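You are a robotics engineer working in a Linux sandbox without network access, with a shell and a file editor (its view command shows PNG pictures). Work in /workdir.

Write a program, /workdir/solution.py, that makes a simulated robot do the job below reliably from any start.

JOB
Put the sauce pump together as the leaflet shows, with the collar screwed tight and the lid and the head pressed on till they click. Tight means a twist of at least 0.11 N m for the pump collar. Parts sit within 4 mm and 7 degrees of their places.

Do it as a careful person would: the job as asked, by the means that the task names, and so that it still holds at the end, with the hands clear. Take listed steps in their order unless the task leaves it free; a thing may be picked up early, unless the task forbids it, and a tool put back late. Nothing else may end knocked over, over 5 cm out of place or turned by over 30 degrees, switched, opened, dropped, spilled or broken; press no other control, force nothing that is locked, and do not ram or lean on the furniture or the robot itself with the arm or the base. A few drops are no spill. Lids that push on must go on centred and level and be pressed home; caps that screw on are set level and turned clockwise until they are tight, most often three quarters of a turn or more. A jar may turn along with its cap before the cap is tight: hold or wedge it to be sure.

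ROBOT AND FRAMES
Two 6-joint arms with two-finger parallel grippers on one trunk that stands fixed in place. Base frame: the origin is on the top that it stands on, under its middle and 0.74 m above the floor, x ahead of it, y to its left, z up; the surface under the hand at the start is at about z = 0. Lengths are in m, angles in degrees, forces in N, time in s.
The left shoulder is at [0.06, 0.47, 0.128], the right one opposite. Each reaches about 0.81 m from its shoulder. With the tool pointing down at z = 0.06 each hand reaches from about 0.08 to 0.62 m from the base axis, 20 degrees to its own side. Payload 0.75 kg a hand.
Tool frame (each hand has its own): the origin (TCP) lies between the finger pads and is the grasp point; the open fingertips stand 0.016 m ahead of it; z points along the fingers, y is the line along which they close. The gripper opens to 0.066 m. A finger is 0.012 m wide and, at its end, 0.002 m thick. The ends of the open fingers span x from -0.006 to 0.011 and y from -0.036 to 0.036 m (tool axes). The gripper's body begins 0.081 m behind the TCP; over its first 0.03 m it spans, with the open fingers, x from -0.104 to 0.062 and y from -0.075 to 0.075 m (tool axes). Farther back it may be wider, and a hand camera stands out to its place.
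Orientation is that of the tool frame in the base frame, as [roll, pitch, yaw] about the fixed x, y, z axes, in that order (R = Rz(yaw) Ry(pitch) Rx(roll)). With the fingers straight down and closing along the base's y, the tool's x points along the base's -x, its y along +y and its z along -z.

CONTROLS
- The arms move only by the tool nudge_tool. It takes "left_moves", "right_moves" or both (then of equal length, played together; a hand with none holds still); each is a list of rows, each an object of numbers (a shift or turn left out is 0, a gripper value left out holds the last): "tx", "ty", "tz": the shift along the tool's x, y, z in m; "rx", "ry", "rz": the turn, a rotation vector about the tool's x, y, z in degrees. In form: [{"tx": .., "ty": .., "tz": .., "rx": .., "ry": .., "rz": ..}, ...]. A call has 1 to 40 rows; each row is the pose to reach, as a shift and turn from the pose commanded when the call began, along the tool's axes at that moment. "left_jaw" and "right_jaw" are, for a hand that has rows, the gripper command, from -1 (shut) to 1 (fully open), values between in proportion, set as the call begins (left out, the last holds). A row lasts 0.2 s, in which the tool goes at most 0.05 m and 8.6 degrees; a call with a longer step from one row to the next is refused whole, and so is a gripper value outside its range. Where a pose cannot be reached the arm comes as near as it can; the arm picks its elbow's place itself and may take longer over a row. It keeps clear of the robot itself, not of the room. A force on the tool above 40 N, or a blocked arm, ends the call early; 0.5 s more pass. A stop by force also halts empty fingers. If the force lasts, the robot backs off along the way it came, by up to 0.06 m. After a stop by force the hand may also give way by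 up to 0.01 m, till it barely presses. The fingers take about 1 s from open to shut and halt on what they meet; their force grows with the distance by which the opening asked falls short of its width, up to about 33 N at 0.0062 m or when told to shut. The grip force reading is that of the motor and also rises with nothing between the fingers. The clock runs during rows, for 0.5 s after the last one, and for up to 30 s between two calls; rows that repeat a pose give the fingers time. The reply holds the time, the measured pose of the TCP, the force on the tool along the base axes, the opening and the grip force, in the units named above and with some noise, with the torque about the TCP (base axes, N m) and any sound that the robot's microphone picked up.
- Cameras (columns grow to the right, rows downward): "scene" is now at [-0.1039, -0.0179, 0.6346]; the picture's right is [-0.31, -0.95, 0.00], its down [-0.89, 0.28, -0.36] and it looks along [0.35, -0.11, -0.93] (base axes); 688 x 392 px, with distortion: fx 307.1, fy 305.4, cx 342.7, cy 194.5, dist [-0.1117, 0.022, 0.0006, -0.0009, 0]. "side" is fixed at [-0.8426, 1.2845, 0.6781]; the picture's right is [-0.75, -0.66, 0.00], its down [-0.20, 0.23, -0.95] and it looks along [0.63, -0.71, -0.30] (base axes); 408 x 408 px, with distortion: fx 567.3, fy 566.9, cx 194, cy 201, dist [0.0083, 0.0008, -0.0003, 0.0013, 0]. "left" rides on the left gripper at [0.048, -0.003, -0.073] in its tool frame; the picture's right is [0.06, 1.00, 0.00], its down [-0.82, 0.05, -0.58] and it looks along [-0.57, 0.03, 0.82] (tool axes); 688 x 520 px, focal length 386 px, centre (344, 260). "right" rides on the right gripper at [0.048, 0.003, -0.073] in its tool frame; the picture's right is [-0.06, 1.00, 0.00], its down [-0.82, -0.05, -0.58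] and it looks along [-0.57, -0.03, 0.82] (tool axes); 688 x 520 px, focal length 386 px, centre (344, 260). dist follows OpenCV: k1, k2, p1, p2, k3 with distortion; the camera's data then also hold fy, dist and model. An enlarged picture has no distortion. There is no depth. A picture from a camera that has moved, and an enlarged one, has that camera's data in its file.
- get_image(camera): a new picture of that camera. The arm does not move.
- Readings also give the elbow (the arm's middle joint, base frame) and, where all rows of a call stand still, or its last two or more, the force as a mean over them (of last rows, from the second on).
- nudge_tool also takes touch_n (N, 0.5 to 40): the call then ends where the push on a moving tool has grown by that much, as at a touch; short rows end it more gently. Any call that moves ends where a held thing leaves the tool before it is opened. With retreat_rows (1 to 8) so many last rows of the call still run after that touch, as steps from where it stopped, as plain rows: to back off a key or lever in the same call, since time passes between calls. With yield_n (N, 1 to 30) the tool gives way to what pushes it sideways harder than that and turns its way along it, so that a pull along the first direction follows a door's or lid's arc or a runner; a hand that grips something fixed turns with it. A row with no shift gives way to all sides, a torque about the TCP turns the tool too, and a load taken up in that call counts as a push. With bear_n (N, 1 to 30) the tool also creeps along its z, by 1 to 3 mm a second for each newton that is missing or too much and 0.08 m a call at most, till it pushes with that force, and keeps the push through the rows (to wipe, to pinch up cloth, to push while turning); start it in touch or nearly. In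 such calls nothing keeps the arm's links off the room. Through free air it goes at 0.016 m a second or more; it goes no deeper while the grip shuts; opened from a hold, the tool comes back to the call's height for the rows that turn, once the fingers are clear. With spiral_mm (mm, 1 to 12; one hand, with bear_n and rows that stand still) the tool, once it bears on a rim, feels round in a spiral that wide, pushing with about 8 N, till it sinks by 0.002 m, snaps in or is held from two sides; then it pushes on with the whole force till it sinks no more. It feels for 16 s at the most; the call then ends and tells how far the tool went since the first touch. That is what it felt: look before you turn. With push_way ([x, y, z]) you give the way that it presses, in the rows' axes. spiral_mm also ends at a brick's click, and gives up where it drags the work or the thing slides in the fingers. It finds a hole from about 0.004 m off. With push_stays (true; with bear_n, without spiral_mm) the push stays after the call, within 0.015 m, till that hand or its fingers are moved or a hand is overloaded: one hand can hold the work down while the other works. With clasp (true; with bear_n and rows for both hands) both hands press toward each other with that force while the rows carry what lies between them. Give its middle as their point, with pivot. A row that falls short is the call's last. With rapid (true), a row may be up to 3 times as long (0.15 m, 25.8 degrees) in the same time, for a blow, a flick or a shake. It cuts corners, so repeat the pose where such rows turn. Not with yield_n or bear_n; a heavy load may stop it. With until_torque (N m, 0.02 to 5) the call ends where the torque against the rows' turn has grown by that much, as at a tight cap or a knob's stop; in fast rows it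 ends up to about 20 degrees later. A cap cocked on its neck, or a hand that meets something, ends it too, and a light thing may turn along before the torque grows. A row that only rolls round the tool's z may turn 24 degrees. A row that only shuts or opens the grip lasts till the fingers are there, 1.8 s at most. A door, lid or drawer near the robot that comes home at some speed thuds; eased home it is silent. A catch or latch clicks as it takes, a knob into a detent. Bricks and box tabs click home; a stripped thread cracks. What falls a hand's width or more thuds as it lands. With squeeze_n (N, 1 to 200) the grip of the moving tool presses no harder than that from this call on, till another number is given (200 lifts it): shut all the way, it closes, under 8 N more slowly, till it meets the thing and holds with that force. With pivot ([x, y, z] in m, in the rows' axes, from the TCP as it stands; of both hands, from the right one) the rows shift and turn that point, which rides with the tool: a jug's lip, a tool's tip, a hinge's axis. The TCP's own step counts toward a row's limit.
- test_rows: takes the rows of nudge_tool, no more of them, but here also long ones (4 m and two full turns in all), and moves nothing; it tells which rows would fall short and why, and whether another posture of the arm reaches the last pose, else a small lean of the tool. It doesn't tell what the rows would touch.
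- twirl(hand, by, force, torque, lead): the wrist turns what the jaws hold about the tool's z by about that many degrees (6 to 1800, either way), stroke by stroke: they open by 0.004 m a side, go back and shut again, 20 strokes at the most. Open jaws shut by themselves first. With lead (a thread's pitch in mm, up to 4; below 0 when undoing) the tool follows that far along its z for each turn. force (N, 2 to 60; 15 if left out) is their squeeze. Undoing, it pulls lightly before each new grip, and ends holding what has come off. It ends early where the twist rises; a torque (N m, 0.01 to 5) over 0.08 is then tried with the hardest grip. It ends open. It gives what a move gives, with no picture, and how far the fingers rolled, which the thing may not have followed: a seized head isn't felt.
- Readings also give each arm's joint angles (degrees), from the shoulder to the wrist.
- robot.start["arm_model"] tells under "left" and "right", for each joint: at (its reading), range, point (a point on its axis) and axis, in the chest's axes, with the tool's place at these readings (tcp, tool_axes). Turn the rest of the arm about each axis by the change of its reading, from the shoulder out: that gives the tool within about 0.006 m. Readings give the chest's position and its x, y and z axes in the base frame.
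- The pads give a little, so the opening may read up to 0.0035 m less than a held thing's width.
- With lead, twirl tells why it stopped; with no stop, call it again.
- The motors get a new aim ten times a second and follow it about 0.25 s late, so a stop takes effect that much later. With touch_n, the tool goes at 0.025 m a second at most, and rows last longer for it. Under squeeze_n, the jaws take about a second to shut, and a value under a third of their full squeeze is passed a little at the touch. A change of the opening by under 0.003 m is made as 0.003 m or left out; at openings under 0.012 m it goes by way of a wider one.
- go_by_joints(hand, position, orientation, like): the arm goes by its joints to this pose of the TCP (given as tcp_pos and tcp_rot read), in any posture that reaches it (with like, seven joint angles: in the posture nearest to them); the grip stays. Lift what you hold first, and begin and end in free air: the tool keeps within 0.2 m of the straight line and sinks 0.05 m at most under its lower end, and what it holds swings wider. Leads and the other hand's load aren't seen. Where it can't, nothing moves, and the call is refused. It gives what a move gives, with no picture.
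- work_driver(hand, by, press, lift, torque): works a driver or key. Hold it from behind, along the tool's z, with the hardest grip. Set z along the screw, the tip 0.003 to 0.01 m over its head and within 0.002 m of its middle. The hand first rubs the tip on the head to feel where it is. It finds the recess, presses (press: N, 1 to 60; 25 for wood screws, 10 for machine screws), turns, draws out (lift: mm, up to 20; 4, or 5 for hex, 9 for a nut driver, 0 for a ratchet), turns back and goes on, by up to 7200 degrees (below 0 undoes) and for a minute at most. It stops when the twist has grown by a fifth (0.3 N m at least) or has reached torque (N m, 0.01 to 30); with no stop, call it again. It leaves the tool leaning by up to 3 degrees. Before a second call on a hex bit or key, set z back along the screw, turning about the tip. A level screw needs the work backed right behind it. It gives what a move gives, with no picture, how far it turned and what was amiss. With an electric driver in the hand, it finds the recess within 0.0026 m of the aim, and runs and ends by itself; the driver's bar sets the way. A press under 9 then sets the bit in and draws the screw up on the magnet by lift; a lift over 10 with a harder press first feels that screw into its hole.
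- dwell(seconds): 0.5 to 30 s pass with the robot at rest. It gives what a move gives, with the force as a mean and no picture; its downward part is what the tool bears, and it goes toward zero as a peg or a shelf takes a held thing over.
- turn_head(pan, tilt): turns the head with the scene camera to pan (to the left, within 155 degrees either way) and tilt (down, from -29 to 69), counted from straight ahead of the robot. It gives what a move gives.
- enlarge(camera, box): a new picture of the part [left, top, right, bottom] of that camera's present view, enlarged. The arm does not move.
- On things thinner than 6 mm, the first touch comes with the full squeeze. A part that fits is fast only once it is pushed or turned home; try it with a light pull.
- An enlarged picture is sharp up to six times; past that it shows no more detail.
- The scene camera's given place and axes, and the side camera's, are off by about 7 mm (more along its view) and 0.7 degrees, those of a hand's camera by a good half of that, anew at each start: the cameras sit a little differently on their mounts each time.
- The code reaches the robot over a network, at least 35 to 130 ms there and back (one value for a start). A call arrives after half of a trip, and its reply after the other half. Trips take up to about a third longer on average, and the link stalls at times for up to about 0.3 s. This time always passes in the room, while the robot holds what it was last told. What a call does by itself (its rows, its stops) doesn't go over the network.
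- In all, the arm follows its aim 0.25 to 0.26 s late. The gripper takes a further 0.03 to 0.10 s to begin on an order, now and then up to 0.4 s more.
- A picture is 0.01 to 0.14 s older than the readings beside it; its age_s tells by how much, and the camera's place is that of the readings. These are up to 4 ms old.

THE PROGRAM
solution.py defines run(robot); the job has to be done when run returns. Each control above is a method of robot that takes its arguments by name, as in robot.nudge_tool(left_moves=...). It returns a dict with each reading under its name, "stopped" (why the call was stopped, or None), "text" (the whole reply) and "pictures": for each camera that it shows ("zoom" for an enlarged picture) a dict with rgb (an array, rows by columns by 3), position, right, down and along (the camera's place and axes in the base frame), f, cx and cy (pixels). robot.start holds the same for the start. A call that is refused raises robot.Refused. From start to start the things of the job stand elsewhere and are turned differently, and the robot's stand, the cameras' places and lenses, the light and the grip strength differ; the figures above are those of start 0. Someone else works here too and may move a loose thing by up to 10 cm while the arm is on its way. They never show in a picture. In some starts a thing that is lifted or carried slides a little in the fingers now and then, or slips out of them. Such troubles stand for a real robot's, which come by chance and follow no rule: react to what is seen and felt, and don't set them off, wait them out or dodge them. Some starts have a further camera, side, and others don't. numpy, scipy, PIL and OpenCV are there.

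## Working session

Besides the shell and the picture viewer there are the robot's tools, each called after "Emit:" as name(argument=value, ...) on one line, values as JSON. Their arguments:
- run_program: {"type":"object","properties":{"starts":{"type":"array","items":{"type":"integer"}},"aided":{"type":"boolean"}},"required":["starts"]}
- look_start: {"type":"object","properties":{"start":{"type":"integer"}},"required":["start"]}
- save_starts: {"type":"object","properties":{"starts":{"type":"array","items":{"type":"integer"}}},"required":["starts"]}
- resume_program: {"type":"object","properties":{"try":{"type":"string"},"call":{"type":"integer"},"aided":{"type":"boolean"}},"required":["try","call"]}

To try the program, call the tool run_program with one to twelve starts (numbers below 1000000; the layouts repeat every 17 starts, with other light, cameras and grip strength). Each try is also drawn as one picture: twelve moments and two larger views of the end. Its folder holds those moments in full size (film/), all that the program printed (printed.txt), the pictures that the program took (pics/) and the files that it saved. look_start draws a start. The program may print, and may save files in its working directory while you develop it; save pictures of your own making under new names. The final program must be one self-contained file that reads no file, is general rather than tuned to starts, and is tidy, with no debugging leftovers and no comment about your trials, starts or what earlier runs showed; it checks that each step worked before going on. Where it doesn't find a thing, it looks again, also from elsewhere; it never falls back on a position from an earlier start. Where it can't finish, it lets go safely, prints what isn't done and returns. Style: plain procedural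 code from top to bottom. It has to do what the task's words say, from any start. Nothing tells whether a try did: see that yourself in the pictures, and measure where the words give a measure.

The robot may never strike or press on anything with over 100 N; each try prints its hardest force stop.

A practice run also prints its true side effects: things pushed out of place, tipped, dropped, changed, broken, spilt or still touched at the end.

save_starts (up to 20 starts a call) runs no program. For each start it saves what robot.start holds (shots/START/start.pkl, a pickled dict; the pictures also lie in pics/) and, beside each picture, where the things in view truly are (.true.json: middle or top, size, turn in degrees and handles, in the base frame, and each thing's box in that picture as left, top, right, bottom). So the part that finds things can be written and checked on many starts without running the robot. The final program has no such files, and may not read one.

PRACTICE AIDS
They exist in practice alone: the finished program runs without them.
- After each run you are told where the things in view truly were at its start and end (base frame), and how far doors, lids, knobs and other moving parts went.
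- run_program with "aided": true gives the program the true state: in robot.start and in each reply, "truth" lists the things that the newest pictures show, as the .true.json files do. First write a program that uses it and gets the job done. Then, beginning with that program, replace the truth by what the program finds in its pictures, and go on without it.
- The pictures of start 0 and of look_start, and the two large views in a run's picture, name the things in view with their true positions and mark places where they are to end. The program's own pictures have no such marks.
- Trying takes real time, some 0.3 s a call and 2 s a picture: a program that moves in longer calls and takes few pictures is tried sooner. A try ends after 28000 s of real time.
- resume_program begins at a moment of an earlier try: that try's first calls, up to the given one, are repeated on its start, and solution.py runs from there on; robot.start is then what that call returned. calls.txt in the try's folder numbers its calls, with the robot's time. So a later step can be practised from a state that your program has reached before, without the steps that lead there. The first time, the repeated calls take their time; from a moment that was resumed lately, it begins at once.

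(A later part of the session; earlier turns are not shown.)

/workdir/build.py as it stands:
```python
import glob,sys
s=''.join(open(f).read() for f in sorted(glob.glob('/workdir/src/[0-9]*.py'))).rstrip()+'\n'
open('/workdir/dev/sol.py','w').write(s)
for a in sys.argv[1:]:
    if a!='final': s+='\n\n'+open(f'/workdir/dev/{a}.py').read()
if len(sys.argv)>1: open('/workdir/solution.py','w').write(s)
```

```bash
cd /workdir && cat src/50_motion.py src/55_paths.py src/60_look.py
```

```text
# ---------------------------------------------------------------- moving the arms

SAG = np.array([0, -0.65, -0.55, 0, -0.1, 0]) * DEG  # the lead of the command that bears the arm's weight
PLAY = np.array([0.25, 0.48, 0.22, 0.04, 0.02, 0.04]) * DEG  # the further lead that overcomes a joint's friction
STIFFNESS = np.array([60.0, 265, 227, 15, 37, 10])  # N m per radian
SCATTER = 0.13 * DEG  # of a joint that is moved

# The errors of an arm's readings: lasting ones of the joints, the shoulder's place, and ones that change with posture.
LASTING = np.r_[np.array([0.8, 1, 1, 2, 3, 3.5]) * DEG, np.full(3, 8 * MM)]
PASSING = np.array([0.25, 0.25, 0.3, 0.6, 0.6, 0.6]) * DEG


def update_arm(hand):
    arm = ARMS[hand]
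    arm['q'] = arm['read'] + arm['errors'][:6] + arm['errors'][9:]
    put(hand, forward(hand, arm['q']))


def note_tool(hand, tool):
    """Takes over a reading of the tool's pose. What is known of the passing errors fades as the arm moves."""
    arm = ARMS[hand]
    read = inverse(hand, pose(arm['errors'][6:9]) @ tool)
    moved = read - arm.get('read', read)
    kept = np.r_[np.ones(9), np.full(6, np.exp(-norm(moved) / 0.8))]
    arm['doubt'] = arm['doubt'] * np.outer(kept, kept) + np.diag(np.r_[LASTING, PASSING] ** 2 * (1 - kept ** 2))
    arm.update(read=read, errors=arm['errors'] * kept, lead=arm['lead'] - moved)
    update_arm(hand)


def note(reply):
    for hand, arm in ARMS.items():
        axes = Rotation.from_euler('xyz', reply[hand + '_tcp_rot'], degrees=True).as_matrix()
        note_tool(hand, pose(reply[hand + '_tcp_pos'], axes))
        arm['width'] = reply[hand + '_width']
    return reply


def error_effect(hand):
    J = jacobian(hand, ARMS[hand]['q'])
    return np.c_[J, np.eye(6, 3), J]


def hand_doubt(hand):
    """How far the hand may be from where it is believed to be, as (mm, degrees)."""
    H = error_effect(hand)
    spread = np.sqrt(np.diag(H @ ARMS[hand]['doubt'] @ H.T))
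    return np.hypot(spread[:3] / MM, 0.8), np.hypot(spread[3:] / DEG, 0.25)


def learn(hand):
    """Accounts for the pose in which a hand was seen by the errors of its readings."""
    arm, H = ARMS[hand], error_effect(hand)
    doubt = arm['doubt'] + np.diag(np.r_[0 * LASTING, 0.5 * PASSING] ** 2)
    gain = doubt @ H.T @ inv(H @ doubt @ H.T + 1e-10 * np.eye(6))
    arm['errors'] = arm['errors'] + gain @ twist_between(forward(hand, arm['q']), world(hand))
    arm['doubt'] = doubt - gain @ H @ doubt
    update_arm(hand)


def along_path(hand, path, pace):
    """Joints along a path, one set for each row, easing in and out."""
    path = np.array(path)
    q = np.vstack([np.linspace(a, b, 20, endpoint=False) for a, b in zip(path, path[1:])] + [path[-1]])
    T = forward(hand, q)
    turn = Rotation.from_matrix(np.swapaxes(T[:-1, :3, :3], 1, 2) @ T[1:, :3, :3]).magnitude()
    rows = np.max([norm(np.diff(T[:, :3, 3], axis=0), axis=1) / pace, turn / (170 * DEG * pace),
                   np.abs(np.diff(q, axis=0)).max(1) / (230 * DEG * pace)], 0)
    done = np.r_[0, np.cumsum(rows + 1e-9)]
    count = int(done[-1]) + 4
    speed = np.minimum(np.minimum(np.arange(1, count + 1), np.arange(count, 0, -1)), 3)
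    return np.array([np.interp(np.r_[0, np.cumsum(speed)] / speed.sum() * done[-1], done, column) for column in q.T]).T


def send(robot, hand, commands, **options):
    """Plays commanded joints as rows."""
    arm = ARMS[hand]
    commands = np.vstack([arm['q'] + arm['lead'], commands]) - arm['q'] + arm['read']
    poses = forward(hand, commands)
    for first in range(0, len(poses) - 1, 40):
        steps = inv(poses[first]) @ poses[first + 1:first + 41]
        rows = np.c_[steps[:, :3, 3], Rotation.from_matrix(steps[:, :3, :3]).as_rotvec(degrees=True)]
        rows = [dict(zip(('tx', 'ty', 'tz', 'rx', 'ry', 'rz'), row)) for row in rows.tolist()]
        reply = note(robot.nudge_tool(**{hand + '_moves': rows}, **options))
        if reply['stopped']:
            arm.update(lead=0 * SAG, push=0 * SAG)
            raise Setback(f"the {hand} arm was stopped: {reply['stopped']}")
        arm['lead'] = commands[first + len(rows)] - arm['read']
    return reply


def drive(robot, hand, path, pace=0.033, push=0.0, free=True):
    """Moves along a path of joints, leading each by its friction and by a downward push in newtons.

    A joint that is not to move is commanded to the middle of its play, where friction holds it. A move through
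    free air ends with a known lead, which keeps the reckoning of the command from drifting.
    """
    arm = ARMS[hand]
    q = along_path(hand, [arm['q'], *path], pace)
    way = np.sign(np.diff(q, axis=0).round(7))
    lead = SAG + np.where(way == 0, np.clip(arm['lead'] - arm['push'] - SAG, -0.3 * PLAY, 0.3 * PLAY), PLAY * way)
    bend = np.linspace(arm['push'], -push * jacobian(hand, q[-1])[2] / STIFFNESS, len(q))[1:]
    arm['push'] = bend[-1]
    reply = send(robot, hand, q[1:] + lead + bend)
    if free:
        moved = np.abs(arm['q'] - q[0]) / DEG
        trust = np.r_[moved[:3] > 0.12, np.where(moved[3:] > 3, 1, 0.35)]
        arm['lead'] += trust * (SAG + PLAY * np.where(way[-1] == 0, np.sign(arm['q'] - q[0]), way[-1]) - arm['lead'])
        arm['lead'][:3] = np.clip(arm['lead'], SAG - PLAY, SAG + PLAY)[:3]
    return reply


def straight(hand, tool):
    """Joints along the straight line from where the hand is to a pose."""
    twist = twist_between(world(hand), tool)
    shares = np.linspace(0, 1, 2 + int(norm(twist[:3]) / 0.01))[1:]
    q = inverse(hand, np.array([shifted(world(hand), share * twist) for share in shares]))
    if not np.all(joint_margin(q) > -6 * DEG) or np.abs(np.diff(np.vstack([ARMS[hand]['q'], q]), axis=0)).max() > 0.6:
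        raise Setback(f'the {hand} arm cannot reach its aim')
    return q


def miss(hand, tool, point):
    """The twist from the hand to a pose, taken at a point that rides with the tool."""
    return twist_between(world(hand) @ pose(point), tool @ pose(point))


def nudge(robot, hand, tool, point, weights, free=True):
    """A short move that leaves those big joints at rest whose scatter would do more harm than their help."""
    q, error = ARMS[hand]['q'], weights @ miss(hand, tool, point)
    J = jacobian(hand, q)
    J[:3] += np.cross(J[3:].T, world(hand)[:3, :3] @ point).T
    options = []
    for big in np.ndindex(2, 2, 2):
        A = weights @ J * np.r_[big, 1, 1, 1]
        step = np.linalg.lstsq(A, error, rcond=None)[0]
        options.append((norm(A @ step - error) ** 2 + (1.5 * SCATTER * norm(A[:, :3])) ** 2, step))
    return drive(robot, hand, [q + min(options, key=lambda option: option[0])[1]], 0.006, free=free)


def tolerances(along, across, lengthwise, turn):
    """Weights for a miss from how much of it is tolerable across and along a direction (mm), and in degrees."""
    weights = np.eye(6) / (turn * DEG)
    weights[:3, :3] = (np.eye(3) - np.outer(along, along)) / (across * MM) + np.outer(along, along) / (lengthwise * MM)
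    return weights


def settle(robot, hand, tool, point, weights):
    """Moves straight through free air to a pose and trims till a point that rides with the tool is in place."""
    error = miss(hand, tool, point)
    if norm(error[:3]) > 0.008 or norm(error[3:]) > 2 * DEG:
        drive(robot, hand, straight(hand, tool), 0.012)
    for _ in range(8):
        if norm(weights @ miss(hand, tool, point)) < 1:
            break
        nudge(robot, hand, tool, point, weights)


def set_jaws(robot, hand, width, **options):
    command = ARMS[hand]['q'] + ARMS[hand]['lead']
    return send(robot, hand, [command] * 2, **{hand + '_jaw': float(min(2 * width / FULL_WIDTH - 1, 1))}, **options)


# ---------------------------------------------------------------- keeping clear

SPARE = np.r_[np.zeros(FINGER_COUNT), np.full(len(PALM), 4 * MM), np.full(10, 12 * MM)]


def parked(hand):
    return np.array([-25 * SIDE[hand], -22, 100, 0, 100, 0]) * DEG


def clearance(hand, q, width, skip=()):
    """For each set of joints, the least gap between the arm, with what it holds, and all else."""
    centres, radii = arm_spheres(hand, q, width)
    radii = radii + SPARE
    for name in set(family(hand)) - set(skip):
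        load = apply(forward(hand, q) @ inv(world(hand)) @ world(name), SKIN[name])
        centres, radii = np.concatenate([centres, load], 1), np.r_[radii, np.zeros(len(SKIN[name]))]
    P, radii = centres.reshape(-1, 3), np.tile(radii, len(q))
    distance = np.min([WALL - np.abs(P[:, 1]), back_wall() - P[:, 0], floor_distance(P) + 1.5 * MM], 0)
    for name in present([*skip, *family(hand)]):
        near = np.nonzero(norm(P - apply(world(name), MIDDLE[name]), axis=1) < SIZE[name] + radii + 0.03)[0]
        distance[near] = np.minimum(distance[near], thing_distance(name, apply(inv(world(name)), P[near])))
    others, sizes = arm_spheres(OTHER[hand], ARMS[OTHER[hand]]['q'], ARMS[OTHER[hand]]['width'])
    near = np.nonzero(box_distance(np.array([others.min(0), others.max(0)]), P) < radii + 0.08)[0]
    distance[near] = np.minimum(distance[near], (cdist(P[near], others) - sizes - SPARE).min(1))
    return (distance - radii).reshape(len(q), -1).min(1).clip(None, 0.03)


def find_path(hand, goal):
    """A path of joints that keeps a margin, which may narrow toward its ends. Edges are checked only when needed."""
    width, ends = ARMS[hand]['width'], np.array([ARMS[hand]['q'], goal])
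    tools, gaps = forward(hand, ends), clearance(hand, ends, width)

    def clear(q):
        away = cdist(forward(hand, q)[:, :3, 3], tools[:, :3, 3])
        return clearance(hand, q, width) >= (gaps - 0.002 + 0.2 * (away - 0.01).clip(0)).min(1).clip(None, 0.02)

    near = np.repeat(tools, 60, 0)
    near[:, :3, 3] += RNG.uniform(0, 0.15, (120, 1)) * UP - RNG.uniform(0, 0.08, (120, 1)) * near[:, :3, 2]
    mixed = RNG.dirichlet(np.full(3, 0.5), 300) @ [*ends, parked(hand)] + RNG.normal(size=(300, 6)) * 15 * DEG
    nodes = np.vstack([inverse(hand, near), mixed])
    nodes = nodes[joint_margin(nodes) > 0]
    nodes = np.vstack([ends, nodes[clear(nodes)]])
    lengths = cdist(*[nodes * [1, 1, 0.8, 0.3, 0.4, 0.2]] * 2) + 0.05
    checked = set()
    for _ in range(400):
        total, before = dijkstra(lengths, indices=1, return_predecessors=True)
        if np.isinf(total[0]):
            break
        route = [0]
        while route[-1] != 1:
            route.append(before[route[-1]])
        for a, b in set(zip(route, route[1:])) - checked:
            if not clear(np.linspace(nodes[a], nodes[b], 3 + int(lengths[a, b] / 0.025))).all():
                lengths[a, b] = lengths[b, a] = np.inf
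                break
            checked.add((a, b))
        else:
            return nodes[route[1:]]
    raise Setback(f'there is no clear way for the {hand} arm')


def travel(robot, hand, goal):
    if np.abs(goal - ARMS[hand]['q']).max() > 2 * DEG:
        drive(robot, hand, find_path(hand, goal))


def strain(hand, tools):
    """How awkward each run of poses (second last axis) is for the arm: infinite if it cannot make it. With the joints."""
    q = inverse(hand, tools)
    margin = joint_margin(q).min(-1)
    able = (margin > 2 * DEG) & (np.ptp(q, axis=-2).max(-1) < 50 * DEG)
    cost = 0.06 / (np.abs(margin) + 0.03) + 0.12 * np.abs(q[..., 0, 3]) + 0.04 * np.abs(q[..., 0, 5])
    return np.where(able, cost, np.inf), q


def crowding(hand, q, widths, skip=()):
    """How tight each run of joints is for the arm: infinite if it touches something."""
    gap = np.zeros(len(q))
    for width in np.unique(widths):
        same = np.broadcast_to(widths == width, len(q))
        gap[same] = clearance(hand, q[same].reshape(-1, 6), width, skip).reshape(same.sum(), -1).min(1)
    return np.where(gap > 1.5 * MM, 2.5 * MM / (np.abs(gap) + 1e-6), np.inf)


# ---------------------------------------------------------------- looking

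LENSES = {}  # camera -> its frame, focal length, centre and size
CUBE = np.c_[tuple(grid(*[(-1, 1)] * 3))]
SIGHT = unit(np.array([-0.3, 0, 0.954]))  # in the tool's axes: where a hand's camera sees past the fingers


def camera_pose(picture):
    axes = np.c_[picture['right'], picture['down'], picture['along']]
    return pose(picture['position'], Rotation.from_matrix(axes).as_matrix())


def get_ready(robot):
    """Sets up the frames of the robot, and finds where each hand's camera sits from the fingers that it sees."""
    put('pole', pose(axes=spin(1, -11 * DEG)))
    for hand in SIDE:
        put(hand + ' base', pose((0.06, 0.47 * SIDE[hand], 0)))
        ARMS[hand] = dict(errors=np.zeros(15), doubt=np.diag(np.r_[LASTING, PASSING] ** 2), lead=SAG, push=0 * SAG)
    note(robot.turn_head(pan=0, tilt=62))
    for camera in ('scene', *SIDE):
        picture = robot.get_image(camera=camera)['pictures'][camera]
        view = view_of(picture, camera + ' camera')
        LENSES[camera] = {key: view[key] for key in ('camera', 'f', 'centre', 'size')}
        put(view['camera'], camera_pose(picture), camera if camera in SIDE else None)
        if camera in SIDE:
            ARMS[camera]['mount'] = FRAMES[view['camera']][1]
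            fit([view], [[camera]], {view['camera']: ((3, 2.5, 4), 0.4)})


def enlarge(robot, camera, box):
    picture = robot.enlarge(camera=camera, box=[int(round(side)) for side in box])['pictures']['zoom']
    if camera in SIDE:
        note_tool(camera, camera_pose(picture) @ inv(ARMS[camera]['mount']))
    return picture


def look(robot, camera, place=(0, 0, 0), reach=10.0):
    """A view of what lies within reach of a place, as large as it will go; by default all that the camera sees."""
    lens = LENSES[camera]
    pixels = project(lens, place + 0.75 * reach * CUBE)
    size = lens['size'] * np.clip((np.ptp(pixels, axis=0) / lens['size']).max(), 0.2, 1)
    corner = np.clip(project(lens, place) - size / 2, 0, lens['size'] - size)
    return view_of(enlarge(robot, camera, np.r_[corner, corner + size]), lens['camera'])


def overview(robot):
    """One sharp view of the whole table, pieced together from enlarged pictures of the scene camera."""
    f, centre, whole = 850, np.array([850, 420]), np.zeros((1020, 1700, 3), np.uint8)
    for left, top in zip(*grid((64, 395, 230), (58, 160, 262))):
        tile = enlarge(robot, 'scene', (left, top, left + 229, top + 130))
        scale = f / tile['f']
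        warp = np.c_[scale * np.eye(2), centre - scale * np.array([tile['cx'], tile['cy']]) + (scale - 1) / 2]
        cv2.warpAffine(tile['rgb'], warp, whole.shape[1::-1], whole, borderMode=cv2.BORDER_TRANSPARENT)
    return make_view(whole, f, centre, 'scene camera')


def level_scene(view):
    """Corrects the height and the lean of the scene camera by the things that stand flat on the table."""
    flat = [name for name in FLAT[::-1] if name in FRAMES]
    doubts = {name: ((6, 6, 0), (0, 0, 1)) for name in flat}
    fit([view], [[name] for name in flat], {view['camera']: ((0, 0, 10), (0.7, 0.7, 0)), **doubts})


def observe(views, name, doubts):
    """Fits a thing, the pot and the boards to fresh views and learns where the hands are. Gives the thing's qualities."""
    hands = [hand for hand in SIDE if hand in ancestry(name) or any(hand in ancestry(view['camera']) for view in views)]
    anchors = [other for other in ('pot', *BOARDS) if other in FRAMES and other != name]
    groups = [[other for other in family(anchor) if other not in family(name)] for anchor in anchors]
    doubts = {**{anchor: ((1.5, 1.5, 0), (0, 0, 0.5 * (anchor != 'pot'))) for anchor in anchors},
              **{hand: hand_doubt(hand) for hand in hands}, 'scene camera': (0.5, 0.05), **doubts}
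    quality = fit(views, groups + [family(name)], doubts)
    for hand in hands:
        learn(hand)
    return np.nan_to_num(quality[:, -1])


def post_camera(robot, hand, place, distances, elevations, prefer=lambda eyes: 0.0):
    """Takes a hand to where its camera has a clear sight of a place from one of the distances and elevations."""
    distance, elevation, azimuth, roll = grid(distances, np.array(elevations) * DEG, np.arange(0, 360, 12) * DEG,
                                              np.array([-30, 0, 30, 150, 180, 210]) * DEG)
    facing = spin(2, azimuth) @ spin(1, np.pi / 2 + elevation) @ spin(2, roll)
    eyes = place - distance[:, None] * facing[:, :, 2]
    axes = facing @ spin(1, -np.arcsin(SIGHT[0]))
    cost, q = strain(hand, pose(eyes - axes @ ARMS[hand]['mount'][:3, 3], axes)[:, None])
    cost = cost + prefer(eyes) + 0.1 * norm(np.nan_to_num(q[:, 0] - ARMS[hand]['q']), axis=1)
    for i in np.argsort(cost)[:min(300, np.isfinite(cost).sum())]:
        if clearance(hand, q[i], ARMS[hand]['width'])[0] > 0.025 and not hidden(place[None], eyes[i], (hand, *family('pot')))[0]:
            travel(robot, hand, q[i, 0])
            return True
    return False


def park(robot):
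    for hand in sorted(SIDE, key=lambda hand: -world(hand)[2, 3]):
        travel(robot, hand, parked(hand))


def is_there(view, name):
    """Whether a known thing still lies where it did, as far as the view can tell."""
    before = world(name)
    if sum(len(outline(view, other)[0]) for other in family(name)) < 0.5 * len(outline(view, name, alone=True)[0]):
        return True
    colour = colour_maps(view)[COLOUR[name]]
    if best_fit(view, name, [before], ((1.5, 1.5, 0), 0 if name in ('pot', 'ball') else 1), colour) < 0.25:
        put(name, before)
        return False
    return True


def survey(robot):
    """Clears the view and brings the places of all loose things up to date."""
    park(robot)
    view = overview(robot)
    first = 'pot' not in FRAMES
    loose = [name for name in COLOUR if FRAMES.get(name, (None,))[0] is None]
    lost = [name for name in loose if name not in FRAMES or not is_there(view, name)]
    for name in set(lost) & set(FRAMES) - {'pot'}:
        del FRAMES[name]
    for name in lost:
        find(view, name)
        if name == 'pot' and first:
            level_scene(view)
```

```bash
cd /workdir && cat src/70_grasp.py src/80_steps.py src/90_run.py dev/dbg.py
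```

```text
# ---------------------------------------------------------------- choosing grasps

# In the leaflet's order: what a part goes onto, the heights on that and on the part that meet first, and how far
# the part then goes down (mm).
FITS = {'lid': ('pot', 118, 0, 14), 'barrel': ('lid', 40, 0, 115.7), 'ball': ('barrel', 130, -6.5, 118),
        'spring': ('barrel', 130, 0, 118), 'plunger': ('barrel', 130, 0, 43), 'collar': ('plunger', 100, 32, 57),
        'head': ('plunger', 100, 0, 14)}
INNER = ('barrel', 'ball', 'spring', 'plunger')
PRESSED = ('lid', 'head')
# The cylinders by which a part may be held: radius, lowest and highest point, and heights to aim at (mm).
GRIPS = {'lid': [(20, 19, 39, (27, 31, 35))], 'ball': [(6.5, 0, 0, (0,))],
         'barrel': [(14.5, 119, 129.5, (123, 126, 129)), (14.5, 70, 115, (88, 96, 102))],
         'spring': [(10.2, 0.5, 74.5, (5, 11, 25, 50, 64, 70))], 'plunger': [(6, 25, 98, (65, 80, 90))],
         'collar': [(24.8, 1, 33.5, (8, 17, 26))], 'head': [(19, 16.5, 27.5, (20, 23, 26)), (10.8, 1, 14, (4, 7))]}
PAD_MIDDLE = 4 * MM  # along the tool's x
STANDOFF = 0.045
GRASPS = {}


def grasps(name):
    """All sound ways to hold a part: the tool's poses in its frame, the widths, the points held, and the costs."""
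    if name not in GRASPS:
        rows = []
        for radius, low, high, heights in GRIPS[name]:
            height, tilt, depth = grid(np.array(heights) * MM, np.arange(-165, 181, 15) * DEG, np.array([12.5, 11, 6, 0]) * MM)
            tools = pose(height[:, None] * UP, spin(1, np.pi - tilt)) @ pose(-depth[:, None] * UP - [PAD_MIDDLE, 0, 0])
            x, _, z = apply(inv(tools), np.arange(low, high + 0.1, 0.5)[:, None] * MM * UP).transpose(2, 0, 1) / MM
            on_pad = (z > -12) & (z < 14) & (x > -0.17 * (15.7 - z)) & (x < 8.5 + 0.24 * (15.7 - z))
            length = on_pad.sum(1) / 2 + 10 * (name == 'ball')
            cost = 5 / (length + 0.1) + 4 / (15.7 - np.where(on_pad, z, 15).min(1)) + 0.6 * np.abs(tilt) * (name in PRESSED)
            for turn in pose(axes=spin(2, np.arange(0, 360, 15) * DEG)):
                spheres = hand_spheres((2 * radius + 3) * MM)
                if name == 'head' or not turn[1, 0] and turn[0, 0] > 0:
                    gap = thing_distance(name, apply(turn @ tools, spheres[:, :3]).reshape(-1, 3)).reshape(len(tools), -1)
                    sound = ((gap - spheres[:, 3]).min(1) > 1.3 * MM) & (length >= 5)
                rows.append((turn @ tools[sound], np.full(sound.sum(), 2 * radius * MM), height[sound], cost[sound]))
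        GRASPS[name] = [np.concatenate(column) for column in zip(*rows)]
    return GRASPS[name]


def opening(width):
    return np.minimum(width + 0.015, FULL_WIDTH)


def seat(name, depth):
    """The upright pose of a part that has gone a depth past the first meeting with what it goes onto."""
    guide, mouth, nose, way = FITS[name]
    place = apply(world(guide), mouth * MM * UP)
    share = np.clip(np.asarray(depth)[..., None] / (way * MM), 0, 1)
    aside = (world('pot')[:3, 3] - place) * [1, 1, 0]
    return pose(place + share * aside - (nose * MM + np.asarray(depth)[..., None]) * UP, world('pot')[:3, :3])


def hover_depth(name):
    return SKIN[name][:, 2].min() - FITS[name][2] * MM - 0.025


def turns(name):
    """The ways in which a part may be turned from its upright pose without any difference to the job."""
    if name == 'ball':
        azimuth, tilt, roll = grid(np.arange(0, 360, 30) * DEG, np.array([0, 15, 30, 45]) * DEG, np.arange(0, 360, 30) * DEG)
        return pose(axes=spin(2, azimuth) @ spin(1, tilt) @ spin(2, roll - azimuth))[(tilt > 0) | (azimuth == 0)]
    about = pose(axes=spin(2, np.arange(0, 1 if name == 'head' else 360, 15) * DEG))
    return np.concatenate([about, about @ pose(0.075 * UP, spin(0, np.pi))]) if name == 'spring' else about


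def placings(hand, name, grasp, width):
    """For a grasp and each of the part's turns: the cost of putting the part in, and the depth at which it is let go."""
    _, _, nose, way = FITS[name]
    tools = turns(name) @ grasp
    tips = hand_spheres(width)[np.r_[:15, len(FINGER):len(FINGER) + 15]]
    room = (apply(tools, tips[:, :3])[..., 2] - tips[:, 3]).min(1) - (nose + 1.5) * MM
    depth = np.minimum(room if name in INNER else np.inf, np.full(len(tools), way * MM))
    release = seat(name, depth) @ tools
    cost, q = strain(hand, np.stack([seat(name, hover_depth(name)) @ tools, release, release @ pose(-STANDOFF * UP)], 1))
    cost = cost + (way * MM - depth - (0.11 if name == 'ball' else 0)) / 0.02
    able = np.isfinite(cost)
    if able.any():
        cost[able] += crowding(hand, q[able], width + 0.008, (name, 'barrel') if name == 'ball' else (name,))
    return cost, depth


def placing_cost(hand, name, index, known):
    """The least cost of putting a part in with one of its grasps; those that differ only by a turn share it."""
    tools, widths, heights, _ = grasps(name)
    key = hand, index if name == 'head' else (*tools[index, 2].round(4), widths[index])
    if key not in known:
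        known[key] = placings(hand, name, tools[index], widths[index])[0].min()
    return known[key]


def picking_costs(hand, name):
    """The cost of taking a part from where it lies with each of its grasps."""
    tools, widths, _, cost = grasps(name)
    tools = world(name) @ tools
    effort, q = strain(hand, np.stack([tools @ pose(-STANDOFF * UP), tools, pose(STANDOFF * UP) @ tools], 1))
    cost = cost + effort + 0.15 * norm(np.nan_to_num(q[:, 0] - ARMS[hand]['q']), axis=1).clip(None, 1)
    palms = apply(tools, PALM[:, :3])[..., 2] - PALM[:, 3]
    cost[palms.min(1) < 0.004] = np.inf
    able = np.isfinite(cost)
    if able.any():
        cost[able] += crowding(hand, q[able], opening(widths[able]))
    return cost


def choose_grasp(name, hands):
    """The hand and the grasp with which a part is best taken and put in; None if no one grasp does both."""
    best, known = (np.inf, None), {}
    for hand in hands:
        costs = picking_costs(hand, name)
        for index in np.argsort(costs)[:np.isfinite(costs).sum()]:
            if costs[index] + 0.3 > best[0]:
                break
            best = min(best, (costs[index] + placing_cost(hand, name, index, known), (hand, index)), key=lambda pair: pair[0])
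    return best[1]


# ---------------------------------------------------------------- taking and putting in

IN_FINGERS = (1.5, 0.3, 1.5), (0.7, 3, 0.7)  # how far a held part may have slid, along and about the tool's axes


def holder(name):
    return next((hand for hand in SIDE if name in FRAMES and hand in ancestry(name)), None)


def looseness(name, scale=1.0):
    """The frame in which a part may have moved, with the doubt of its pose."""
    hand = holder(name)
    mm, degrees = IN_FINGERS if hand else ((2.5, 2.5, 0.7), 3)
    return {hand + ' grip' if hand else name: (scale * np.array(mm), scale * np.array(degrees) * (name != 'ball'))}


def sight(robot, hand, name):
    """Makes sure of a part's pose with the camera of a hand that is near it."""
    view = look(robot, hand)
    for scale in (1, 2.5):
        if observe([view], name, looseness(name, scale))[0] > 0.3:
            return
    raise Setback(f'the {name} is not where it was')


def close_on(robot, hand, name, index):
    """From the standoff, goes in to a grasp and shuts the fingers on the part."""
    grasp, width, height, _ = (column[index] for column in grasps(name))
    point = apply(inv(grasp), height * UP)
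    for fresh in (False, True):
        if fresh:
            sight(robot, hand, name)
        tool = world(name) @ grasp
        settle(robot, hand, tool, point, tolerances(tool[:3, 2], 1.0 if fresh else 2, 1.0 if fresh else 3, 2))
    set_jaws(robot, hand, 0, squeeze_n=12 if name == 'ball' else 200)
    if not -0.005 < ARMS[hand]['width'] - width < 0.003:
        raise Setback(f'the fingers did not close on the {name}')
    point = apply(inv(world(hand)) @ world(name), height * UP)
    put(hand + ' grip', world(hand) @ pose(point), hand)
    put(name, world(name), hand + ' grip')
    put(hand + ' grip', world(hand) @ pose(point * [1, 0, 1]), hand)


def fetch(robot, name):
    """Picks a part up from where it lies."""
    hands = SIDE
    for looked in (False, True, True, True):
        choice = choose_grasp(name, hands)
        if choice is None:
            raise Setback(f'no grasp of the {name} is within reach')
        hand, index = choice
        standoff = world(name) @ grasps(name)[0][index] @ pose(-STANDOFF * UP)
        gap = twist_between(world(hand), standoff)
        if looked and norm(gap[:3]) < 0.02 and norm(gap[3:]) < 10 * DEG:
            break
        travel(robot, hand, inverse(hand, standoff))
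        sight(robot, hand, name)
        hands = [hand]
    set_jaws(robot, hand, opening(grasps(name)[1][index]))
    settle(robot, hand, world(name) @ grasps(name)[0][index] @ pose(-0.8 * STANDOFF * UP), 0 * UP, tolerances(UP, 3, 3, 3))
    close_on(robot, hand, name, index)
    drive(robot, hand, straight(hand, pose(STANDOFF * UP) @ world(hand)), 0.008)
    sight(robot, hand, name)


def views_of_mouth(robot, name, cameras, reach=0.06):
    place = apply(seat(name, 0.0), FITS[name][2] * MM * UP)
    return [look(robot, camera, place, reach + 0.03 * (name == 'lid')) for camera in cameras]


def post_viewer(robot, hand, name):
    """Sets a free hand to watch the place of a part from the side; gives the cameras that now see it."""
    place = apply(seat(name, -0.005), FITS[name][2] * MM * UP)
    ahead = unit((place - world('scene camera')[:3, 3]) * [1, 1, 0])
    posted = post_camera(robot, hand, place, (0.19, 0.24), (15, 25, 35), lambda eyes: 0.8 * np.abs(unit(eyes - place) @ ahead))
    return ['scene', OTHER[hand]] + [hand] * posted


def press(robot, hand, most):
    """Pushes straight down ever harder till there is a click."""
    start = world(hand)
    for push in np.linspace(6, most, 8):
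        tool = pose(np.r_[start[:2, 3], world(hand)[2, 3]], start[:3, :3])
        if 'click' in drive(robot, hand, [inverse(hand, tool)], push=push, free=False)['text']:
            break
    drive(robot, hand, [ARMS[hand]['q']], free=False)


def back_off(robot, hand, distance=STANDOFF):
    drive(robot, hand, straight(hand, world(hand) @ pose(-distance * UP)), 0.012)


def insert(robot, name):
    """Lines a held part up with its place, lowers it and lets go."""
    hand, (guide, _, nose, way) = holder(name), FITS[name]
    width = ARMS[hand]['width']
    cost, depths = placings(hand, name, inv(world(name)) @ world(hand), width)
    if np.isinf(cost.min()):
        raise Setback(f'the {name} cannot be put in as it is held')
    turn, last = turns(name)[cost.argmin()], depths[cost.argmin()]

    def aim(depth):
        """The pose of the tool for a depth of the part, and the part's nose in the tool's frame."""
        upright = inv(world(hand)) @ world(name) @ inv(turn)
        return seat(name, depth) @ inv(upright), apply(upright, nose * MM * UP)

    def check():
        doubts = {guide: ((0.5, 0.5, 0.7), (0.2, 0.2, 0))} if guide != 'pot' else {}
        if observe(views_of_mouth(robot, name, cameras), name, {**doubts, **looseness(name)}).max() < 0.3:
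            raise Setback(f'the {name} is not seen in the fingers')

    travel(robot, hand, inverse(hand, aim(hover_depth(name))[0]))
    cameras = post_viewer(robot, OTHER[hand], name)
    check()
    settle(robot, hand, *aim(hover_depth(name) + 0.016), tolerances(UP, 1.5, 2.5, 1.5))
    for _ in range(4):
        check()
        off = norm(miss(hand, *aim(-0.003))[:2])
        near = miss(hand, *aim(-0.003))[2] > -0.004
        settle(robot, hand, *aim(-0.003), tolerances(UP, 0.6, 2, 1.5))
        if near and off < 0.0015:
            break
    for depth in np.minimum(np.r_[0.005, np.arange(0.025, last + 0.02, 0.025), last], last)[:2 + int((last - 0.005) / 0.025)]:
        if depth > 0.03:
            check()
        if depth < 0.01:
            nudge(robot, hand, *aim(depth), tolerances(UP, 0.4, 2, 2), free=False)
        else:
            drive(robot, hand, straight(hand, aim(depth)[0]), 0.005, free=False)
        if miss(hand, *aim(depth))[2] < -0.005 and depth < (way - 8) * MM:
            raise Setback(f'the {name} does not go in')
    if name in PRESSED:
        press(robot, hand, 30)
    put(name, seat(name, way * MM) @ turn, 'lid' if name == 'collar' else guide)
    set_jaws(robot, hand, width + 0.008)
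    back_off(robot, hand)
    if name not in ('ball', 'spring'):
        observe(views_of_mouth(robot, name, cameras), name, {name: ((0.7, 0.7, 3), (1, 1, 3 * (name == 'head')))})


# ---------------------------------------------------------------- the job

def run(robot):
    get_ready(robot)
    for hand in SIDE:
        drive(robot, hand, [parked(hand)])
    survey(robot)
    for hand in SIDE:
        post_camera(robot, hand, apply(world('pot'), 0.06 * UP), (0.33,), (45, 55, 65))
        observe([look(robot, hand)], 'pot', {})
    for name in FITS:
        survey(robot)
        fetch(robot, name)
        insert(robot, name)
import pickle,time,sys,os,copy,traceback,functools
np.set_printoptions(precision=1,suppress=True,linewidth=200)
_LOG=open('log.txt','w'); _T0=time.time(); _S=dict(clock=0,n=0,calls=0,truth={},depth=0,pics=[])
_NAME={'sauce pot':'pot','pot lid':'lid','pump barrel':'barrel','valve ball':'ball','pump spring':'spring','pump plunger':'plunger','pump collar':'collar','pump head':'head'}
def _log(*a): print('%4.0f/%4.0f c%d'%(_S['clock'],time.time()-_T0,_S['calls']),' '*_S['depth'],*a,file=_LOG,flush=True)
def _short(v):
    if isinstance(v,(str,bool,int,np.integer)) or v is None: return str(v)
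    if isinstance(v,float): return '%.3f'%v
    if isinstance(v,(tuple,list)) and len(v)<4: return '('+','.join(_short(x) for x in v)+')'
    return '_'
def _trace(n):
    f=globals().get(n)
    if f is None: return
    def g(*a,**k):
        _log(n,*[s for s in map(_short,a) if s!='_']); _S['depth']+=1; t=time.process_time()
        try: r=f(*a,**k)
        except Setback as e:
            if not getattr(e,'seen',0): _log('!! SETBACK',e); e.seen=1
            raise
        finally: _S['depth']-=1
        if r is not None and _short(r)!='_': _log(' ->',n,_short(r),'cpu %.1f'%(time.process_time()-t))
        return r
    globals()[n]=g
for _n in 'survey fetch insert close_on press choose_grasp find post_camera hand_over plan_handover hunt screw_collar read_label recover look_into_barrel press_home is_seated set_down install locate'.split(): _trace(_n)
def _overlay(v,names,q):
    im=(255*(v['rgb'][:,:,::-1]/255.)**0.75).astype(np.uint8).copy()
    for n in names:
        for p in outline(v,n,9)[1]: cv2.circle(im,tuple(int(a) for a in p*8),8,(0,255,0),-1,cv2.LINE_AA,3)
    cv2.putText(im,v['camera']+' '+q,(4,14),0,0.5,(0,255,255)); out=np.zeros((520,688,3),np.uint8); out[:im.shape[0],:im.shape[1]]=im[:520,:688]; return out
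_observe=observe
def observe(views,name,doubts):
    before={k:world(k) for k in FRAMES}; _S['n']+=1; t=time.process_time()
    pickle.dump((dict(FRAMES),copy.deepcopy(ARMS),[(v['camera'],v['f'],v['centre'],cv2.imencode('.jpg',v['rgb'],[1,93])[1]) for v in views],name,doubts),open('o%03d.pkl'%_S['n'],'wb'))
    q=_observe(views,name,doubts); t=time.process_time()-t
    mv=lambda k:(lambda w:'%s %s %.1f'%(k,w[:3]*1000,norm(w[3:])/DEG))(twist_between(before[k]@pose(MIDDLE.get(k,0*UP)),world(k)@pose(MIDDLE.get(k,0*UP))))
    _log('obs',_S['n'],name,np.round(q*100).astype(int),'|',' | '.join(mv(k) for k in dict.fromkeys((name,'left','right','pot')) if norm(before[k]-world(k))>1e-5),'cpu %.1f'%t)
    st=RNG.bit_generator.state
    cv2.imwrite('o%03d.jpg'%_S['n'],np.hstack([_overlay(v,present(FIXED),'%d %s %.2f'%(_S['n'],name,x)) for v,x in zip(views,q)]),[1,80])
    return q
_settle=settle
def settle(robot,hand,tool,point,weights):
    c=_S['calls']; e=miss(hand,tool,point); _settle(robot,hand,tool,point,weights); f=miss(hand,tool,point)
    _log('settle',hand,e[:3]*1000,'%.1f'%(norm(e[3:])/DEG),'->',f[:3]*1000,'%.1f'%(norm(f[3:])/DEG),'in',_S['calls']-c)
_drive=drive
def drive(robot,hand,path,pace=0.033,push=0.0,free=True):
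    a=world(hand); r=_drive(robot,hand,path,pace,push,free); g=forward(hand,path[-1])
    if not free or pace>0.03: _log('drive',hand,'n%d'%len(path),'push %.0f'%push,'want',(g-a)[:3,3]*1000,'short',(g-world(hand))[:3,3]*1000,'F',r[hand+'_ft_force'],'w %.1f'%(r[hand+'_width']*1000),*(['q',np.degrees(path[-1]).round()] if free else []))
    return r
class _Robot:
    def __init__(s,r): s.r=r; s.start=r.start; s.Refused=r.Refused
    def __getattr__(s,n):
        def call(**k):
            r=getattr(s.r,n)(**k); _S['calls']+=1; _S['clock']=r.get('clock',_S['clock'])
            for t in r.get('truth',()):
                if t['name'] in _NAME:
                    m=_NAME[t['name']]; o=_S['truth'].get(m); _S['truth'][m]=t
                    if not (m in FRAMES and holder(m)) and (o is None or norm(np.subtract(o['centre'],t['centre']))>0.0015 or abs(o['tilt']-t['tilt'])>1.5 or abs(o['yaw']-t['yaw'])>3) and _S['calls']>20: _log('   truth',m,t['centre'],'yaw',t['yaw'],'tilt',t['tilt'])
            extra=[l for l in r.get('text','').split('\n') if n not in('enlarge','get_image') and l and not l.startswith(('clock','left_','right_','chest','head pan','left joints','right joints'))]
            if extra or r.get('stopped'): _log('   TEXT',n,extra,r.get('stopped'))
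            if any(x.endswith('_jaw') for x in k): _log('jaws',{x:round(v,2) for x,v in k.items() if not x.endswith('moves')},r['left_width'],r['right_width'])
            return r
        return call
_run=run
def run(robot):
    try: _run(_Robot(robot))
    except Exception: _log(traceback.format_exc()); print(traceback.format_exc()[-400:])
    _log('END'); print('real %.0f s, cpu %.0f s'%(time.time()-_T0,time.process_time()))
```

```bash
cd /workdir; cat dev/tools.py; python3 build.py dbg; python3 -c "import solution"; rm -f log.txt
```

```text
import sys; sys.path[:0]=['/workdir/dev','/workdir/tmp']
import sol as S; from sol import *; from data import *; from mont import mont
np.set_printoptions(precision=2,suppress=True,linewidth=170)
NAME={'sauce pot':'pot','pot lid':'lid','pump barrel':'barrel','valve ball':'ball','pump spring':'spring','pump plunger':'plunger','pump collar':'collar','pump head':'head','sauce pump works board':'works board','sauce pump cap board':'cap board','sauce pump leaflet':'leaflet'}
def cam_pose(p): return pose(p['position'],Rotation.from_matrix(np.c_[p['right'],p['down'],p['along']]).as_matrix())
def overlay(v,names,scale=1,gain=1):
    im=cv2.resize((255*(v['rgb'][:,:,::-1]/255.)**gain).astype(np.uint8),None,fx=scale,fy=scale,interpolation=cv2.INTER_CUBIC)
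    for n in names:
        for p in outline(v,n,8)[1]: cv2.circle(im,tuple(int(a) for a in ((p+0.5)*scale-0.5)*8),8,(0,255,0),-1,cv2.LINE_AA,3)
    return im
def stitch(T):
    f=900; W,H=1500,1200; M=np.zeros((H,W,3),np.uint8)
    for p in T:
        k=f/p['f']; A=np.array([[k,0,750-k*p['cx']+(k-1)/2],[0,k,560-k*p['cy']+(k-1)/2]])
        cv2.warpAffine(p['rgb'],A,(W,H),M,borderMode=cv2.BORDER_TRANSPARENT)
    return make_view(M,f,(750,560),'scene camera')
def read_pose(r,h): return pose(r[h+'_tcp_pos'],Rotation.from_euler('xyz',r[h+'_tcp_rot'],degrees=True).as_matrix())
def fixed():
    put('pole',pose((0,0,0),spin(1,-11*DEG)))
    for h in SIDE: put(h+' base',pose((0.06,0.47*SIDE[h],0)))
def plot(series,W=420,H=300,lines=False,title=''):
    im=np.full((H,W,3),255,np.uint8); X=np.concatenate([s[0] for s in series]); Y=np.concatenate([s[1] for s in series])
    x0,x1,y0,y1=np.nanmin(X),np.nanmax(X)+1e-9,np.nanmin(Y),np.nanmax(Y)+1e-9
    px=lambda x,y:(int(40+(x-x0)/(x1-x0)*(W-50)),int(H-20-(y-y0)/(y1-y0)*(H-40)))
    cv2.line(im,px(x0,0),px(x1,0),(200,200,200)); cv2.line(im,px(0,y0),px(0,y1),(200,200,200))
    for (x,y),c in zip(series,[(200,0,0),(0,0,220),(0,150,0),(0,140,220),(160,0,160),(0,0,0)]*4):
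        P=[px(a,b) for a,b in zip(x,y) if np.isfinite(a+b)]
        for p in P: cv2.circle(im,p,2,c,-1)
        if lines: cv2.polylines(im,[np.array(P)],False,c)
    for t,p in (('%.2f'%y1,(0,22)),('%.2f'%y0,(0,H-20)),('%.2f'%x0,(40,H-4)),('%.2f'%x1,(W-50,H-4)),(title,(W//2-40,12))): cv2.putText(im,t,p,0,0.4,(0,0,0))
    return im
def sheet(ims,cols,out='/workdir/tmp/a.png'):
    ims=list(ims)+[np.zeros_like(ims[0])]*(-len(ims)%cols)
    cv2.imwrite(out,np.vstack([np.hstack(ims[i:i+cols]) for i in range(0,len(ims),cols)]))
def arms0():
    for hand in SIDE: ARMS[hand]=dict(errors=np.zeros(15),doubt=np.diag(np.r_[LASTING,PASSING]**2),lead=SAG.copy())
```

Emit:
run_program(starts=[1,5,13], aided=true)

```text
start 1: the program ran to its end; ended at 103 s after 97 calls; force stops 0; side effects: none; picture: runs/015_start1/film.png
truly, at the start (base frame, m): sauce pot middle [0.205, -0.033, 0.059], turned 126.0 degrees; pump barrel middle [0.33, -0.182, 0.073], turned 55.0 degrees; valve ball middle [0.238, -0.274, 0.015], turned 43.0 degrees; pump spring middle [0.273, -0.284, 0.046], turned -174.0 degrees; pump plunger middle [0.196, -0.282, 0.058], turned -81.0 degrees; pot lid middle [0.316, 0.193, 0.028], turned 73.0 degrees; pump collar middle [0.133, 0.21, 0.026], turned 162.0 degrees; pump head middle [0.147, 0.126, 0.024], turned -111.0 degrees; sauce pump leaflet middle [0.504, 0.02, 0.133], turned -91.0 degrees; sauce pump cap board middle [0.255, 0.17, 0.009], turned -90.0 degrees; sauce pump works board middle [0.239, -0.235, 0.017], turned -81.0 degrees
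truly, at the end (base frame, m): sauce pot middle [0.205, -0.033, 0.059], turned 126.0 degrees; pump barrel middle [0.33, -0.182, 0.073], turned 55.0 degrees; valve ball middle [0.238, -0.274, 0.015], turned 43.0 degrees; pump spring middle [0.273, -0.284, 0.046], turned -174.0 degrees; pump plunger middle [0.196, -0.282, 0.058], turned -81.0 degrees; pot lid middle [0.205, -0.033, 0.124], turned 40.0 degrees; pump collar middle [0.133, 0.21, 0.026], turned 162.0 degrees; pump head middle [0.147, 0.126, 0.024], turned -112.0 degrees; sauce pump works board middle [0.239, -0.235, 0.017], turned -81.0 degrees; sauce pump cap board middle [0.255, 0.17, 0.009], turned -90.0 degrees; label feeder middle [0.226, 0.64, 0.038], turned -90.0 degrees
acings
    release = seat(name, depth) @ tools
              ~~~~^^^^^^^^^^^^^
  File "solution.py", line 1159, in seat
    place = apply(world(guide), mouth * MM * UP)
                  ~~~~~^^^^^^^
  File "solution.py", line 72, in world
    return np.eye(4) if name is None else world(FRAMES[name][0]) @ FRAMES[name][1]
                                                ~~~~~~^^^^^^
KeyError: 'lid'

real 110 s, cpu 10 s

start 5: the program ran to its end; ended at 98 s after 87 calls; force stops 0; side effects: none; picture: runs/015_start5/film.png
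truly, at the start (base frame, m): sauce pot middle [0.236, -0.03, 0.059], turned 33.0 degrees; pump barrel middle [0.374, -0.257, 0.073], turned -113.0 degrees; valve ball middle [0.23, -0.23, 0.015], turned -23.0 degrees; pump spring middle [0.2, -0.177, 0.046], turned 49.0 degrees; pump plunger middle [0.24, -0.27, 0.058], turned -90.0 degrees; pot lid middle [0.378, 0.196, 0.028], turned -175.0 degrees; pump collar middle [0.206, 0.21, 0.026], turned -117.0 degrees; pump head middle [0.235, 0.128, 0.024], turned -90.0 degrees; sauce pump cap board middle [0.305, 0.17, 0.009], turned -90.0 degrees; sauce pump works board middle [0.29, -0.23, 0.017], turned -90.0 degrees; sauce pump leaflet middle [0.547, -0.163, 0.133], turned -83.0 degrees
truly, at the end (base frame, m): sauce pot middle [0.236, -0.03, 0.059], turned 33.0 degrees; pump barrel middle [0.374, -0.257, 0.073], turned -113.0 degrees; valve ball middle [0.23, -0.23, 0.015], turned -23.0 degrees; pump spring middle [0.2, -0.177, 0.046], turned 49.0 degrees; pump plunger middle [0.24, -0.27, 0.058], turned -90.0 degrees; pot lid middle [0.236, -0.03, 0.124], turned 64.0 degrees; pump collar middle [0.206, 0.21, 0.026], turned -117.0 degrees; pump head middle [0.236, 0.128, 0.024], turned -90.0 degrees; sauce pump works board middle [0.29, -0.23, 0.017], turned -90.0 degrees; sauce pump cap board middle [0.305, 0.17, 0.009], turned -90.0 degrees; label feeder middle [0.276, 0.64, 0.038], turned -90.0 degrees; sauce pump leaflet middle [0.547, -0.163, 0.133], turned -83.0 degrees
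acings
    release = seat(name, depth) @ tools
              ~~~~^^^^^^^^^^^^^
  File "solution.py", line 1159, in seat
    place = apply(world(guide), mouth * MM * UP)
                  ~~~~~^^^^^^^
  File "solution.py", line 72, in world
    return np.eye(4) if name is None else world(FRAMES[name][0]) @ FRAMES[name][1]
                                                ~~~~~~^^^^^^
KeyError: 'lid'

real 105 s, cpu 11 s

start 13: the program ran to its end; ended at 443 s after 375 calls; force stops 0; side effects: pump plunger is still touched; picture: runs/015_start13/film.png
truly, at the start (base frame, m): sauce pot middle [0.145, -0.013, 0.059], turned -94.0 degrees; pump barrel middle [0.219, -0.164, 0.073], turned 90.0 degrees; valve ball middle [0.267, -0.311, 0.015], turned -23.0 degrees; pump spring middle [0.143, -0.141, 0.038], turned 170.0 degrees; pump plunger middle [0.138, -0.284, 0.058], turned -88.0 degrees; pot lid middle [0.272, 0.213, 0.028], turned 84.0 degrees; pump collar middle [0.096, 0.228, 0.026], turned 115.0 degrees; pump head middle [0.133, 0.115, 0.024], turned -18.0 degrees; sauce pump works board middle [0.187, -0.242, 0.017], turned -88.0 degrees; label feeder middle [0.176, 0.64, 0.038], turned -90.0 degrees; sauce pump leaflet middle [0.453, -0.007, 0.133], turned -90.0 degrees; sauce pump cap board middle [0.205, 0.17, 0.009], turned -90.0 degrees
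truly, at the end (base frame, m): sauce pot middle [0.145, -0.013, 0.059], turned -94.0 degrees; pump barrel middle [0.145, -0.013, 0.094], turned 97.0 degrees; pump spring middle [0.146, -0.013, 0.089], turned -170.0 degrees; pump plunger middle [0.148, -0.01, 0.209], turned 63.0 degrees; pot lid middle [0.145, -0.013, 0.124], turned 56.0 degrees; pump collar middle [0.096, 0.228, 0.026], turned 115.0 degrees; pump head middle [0.133, 0.115, 0.024], turned -19.0 degrees; sauce pump cap board middle [0.205, 0.17, 0.009], turned -90.0 degrees; sauce pump works board middle [0.187, -0.242, 0.017], turned -88.0 degrees; sauce pump leaflet middle [0.453, -0.007, 0.133], turned -90.0 degrees
le "solution.py", line 1449, in run
    try: _run(_Robot(robot))
         ~~~~^^^^^^^^^^^^^^^
  File "solution.py", line 1382, in run
    insert(robot, name)
    ~~~~~~^^^^^^^^^^^^^
  File "solution.py", line 1400, in g
    try: r=f(*a,**k)
           ~^^^^^^^^
  File "solution.py", line 1359, in insert
    raise Setback(f'the {name} does not go in')
<run_path>.Setback: the plunger does not go in

real 430 s, cpu 39 s
```

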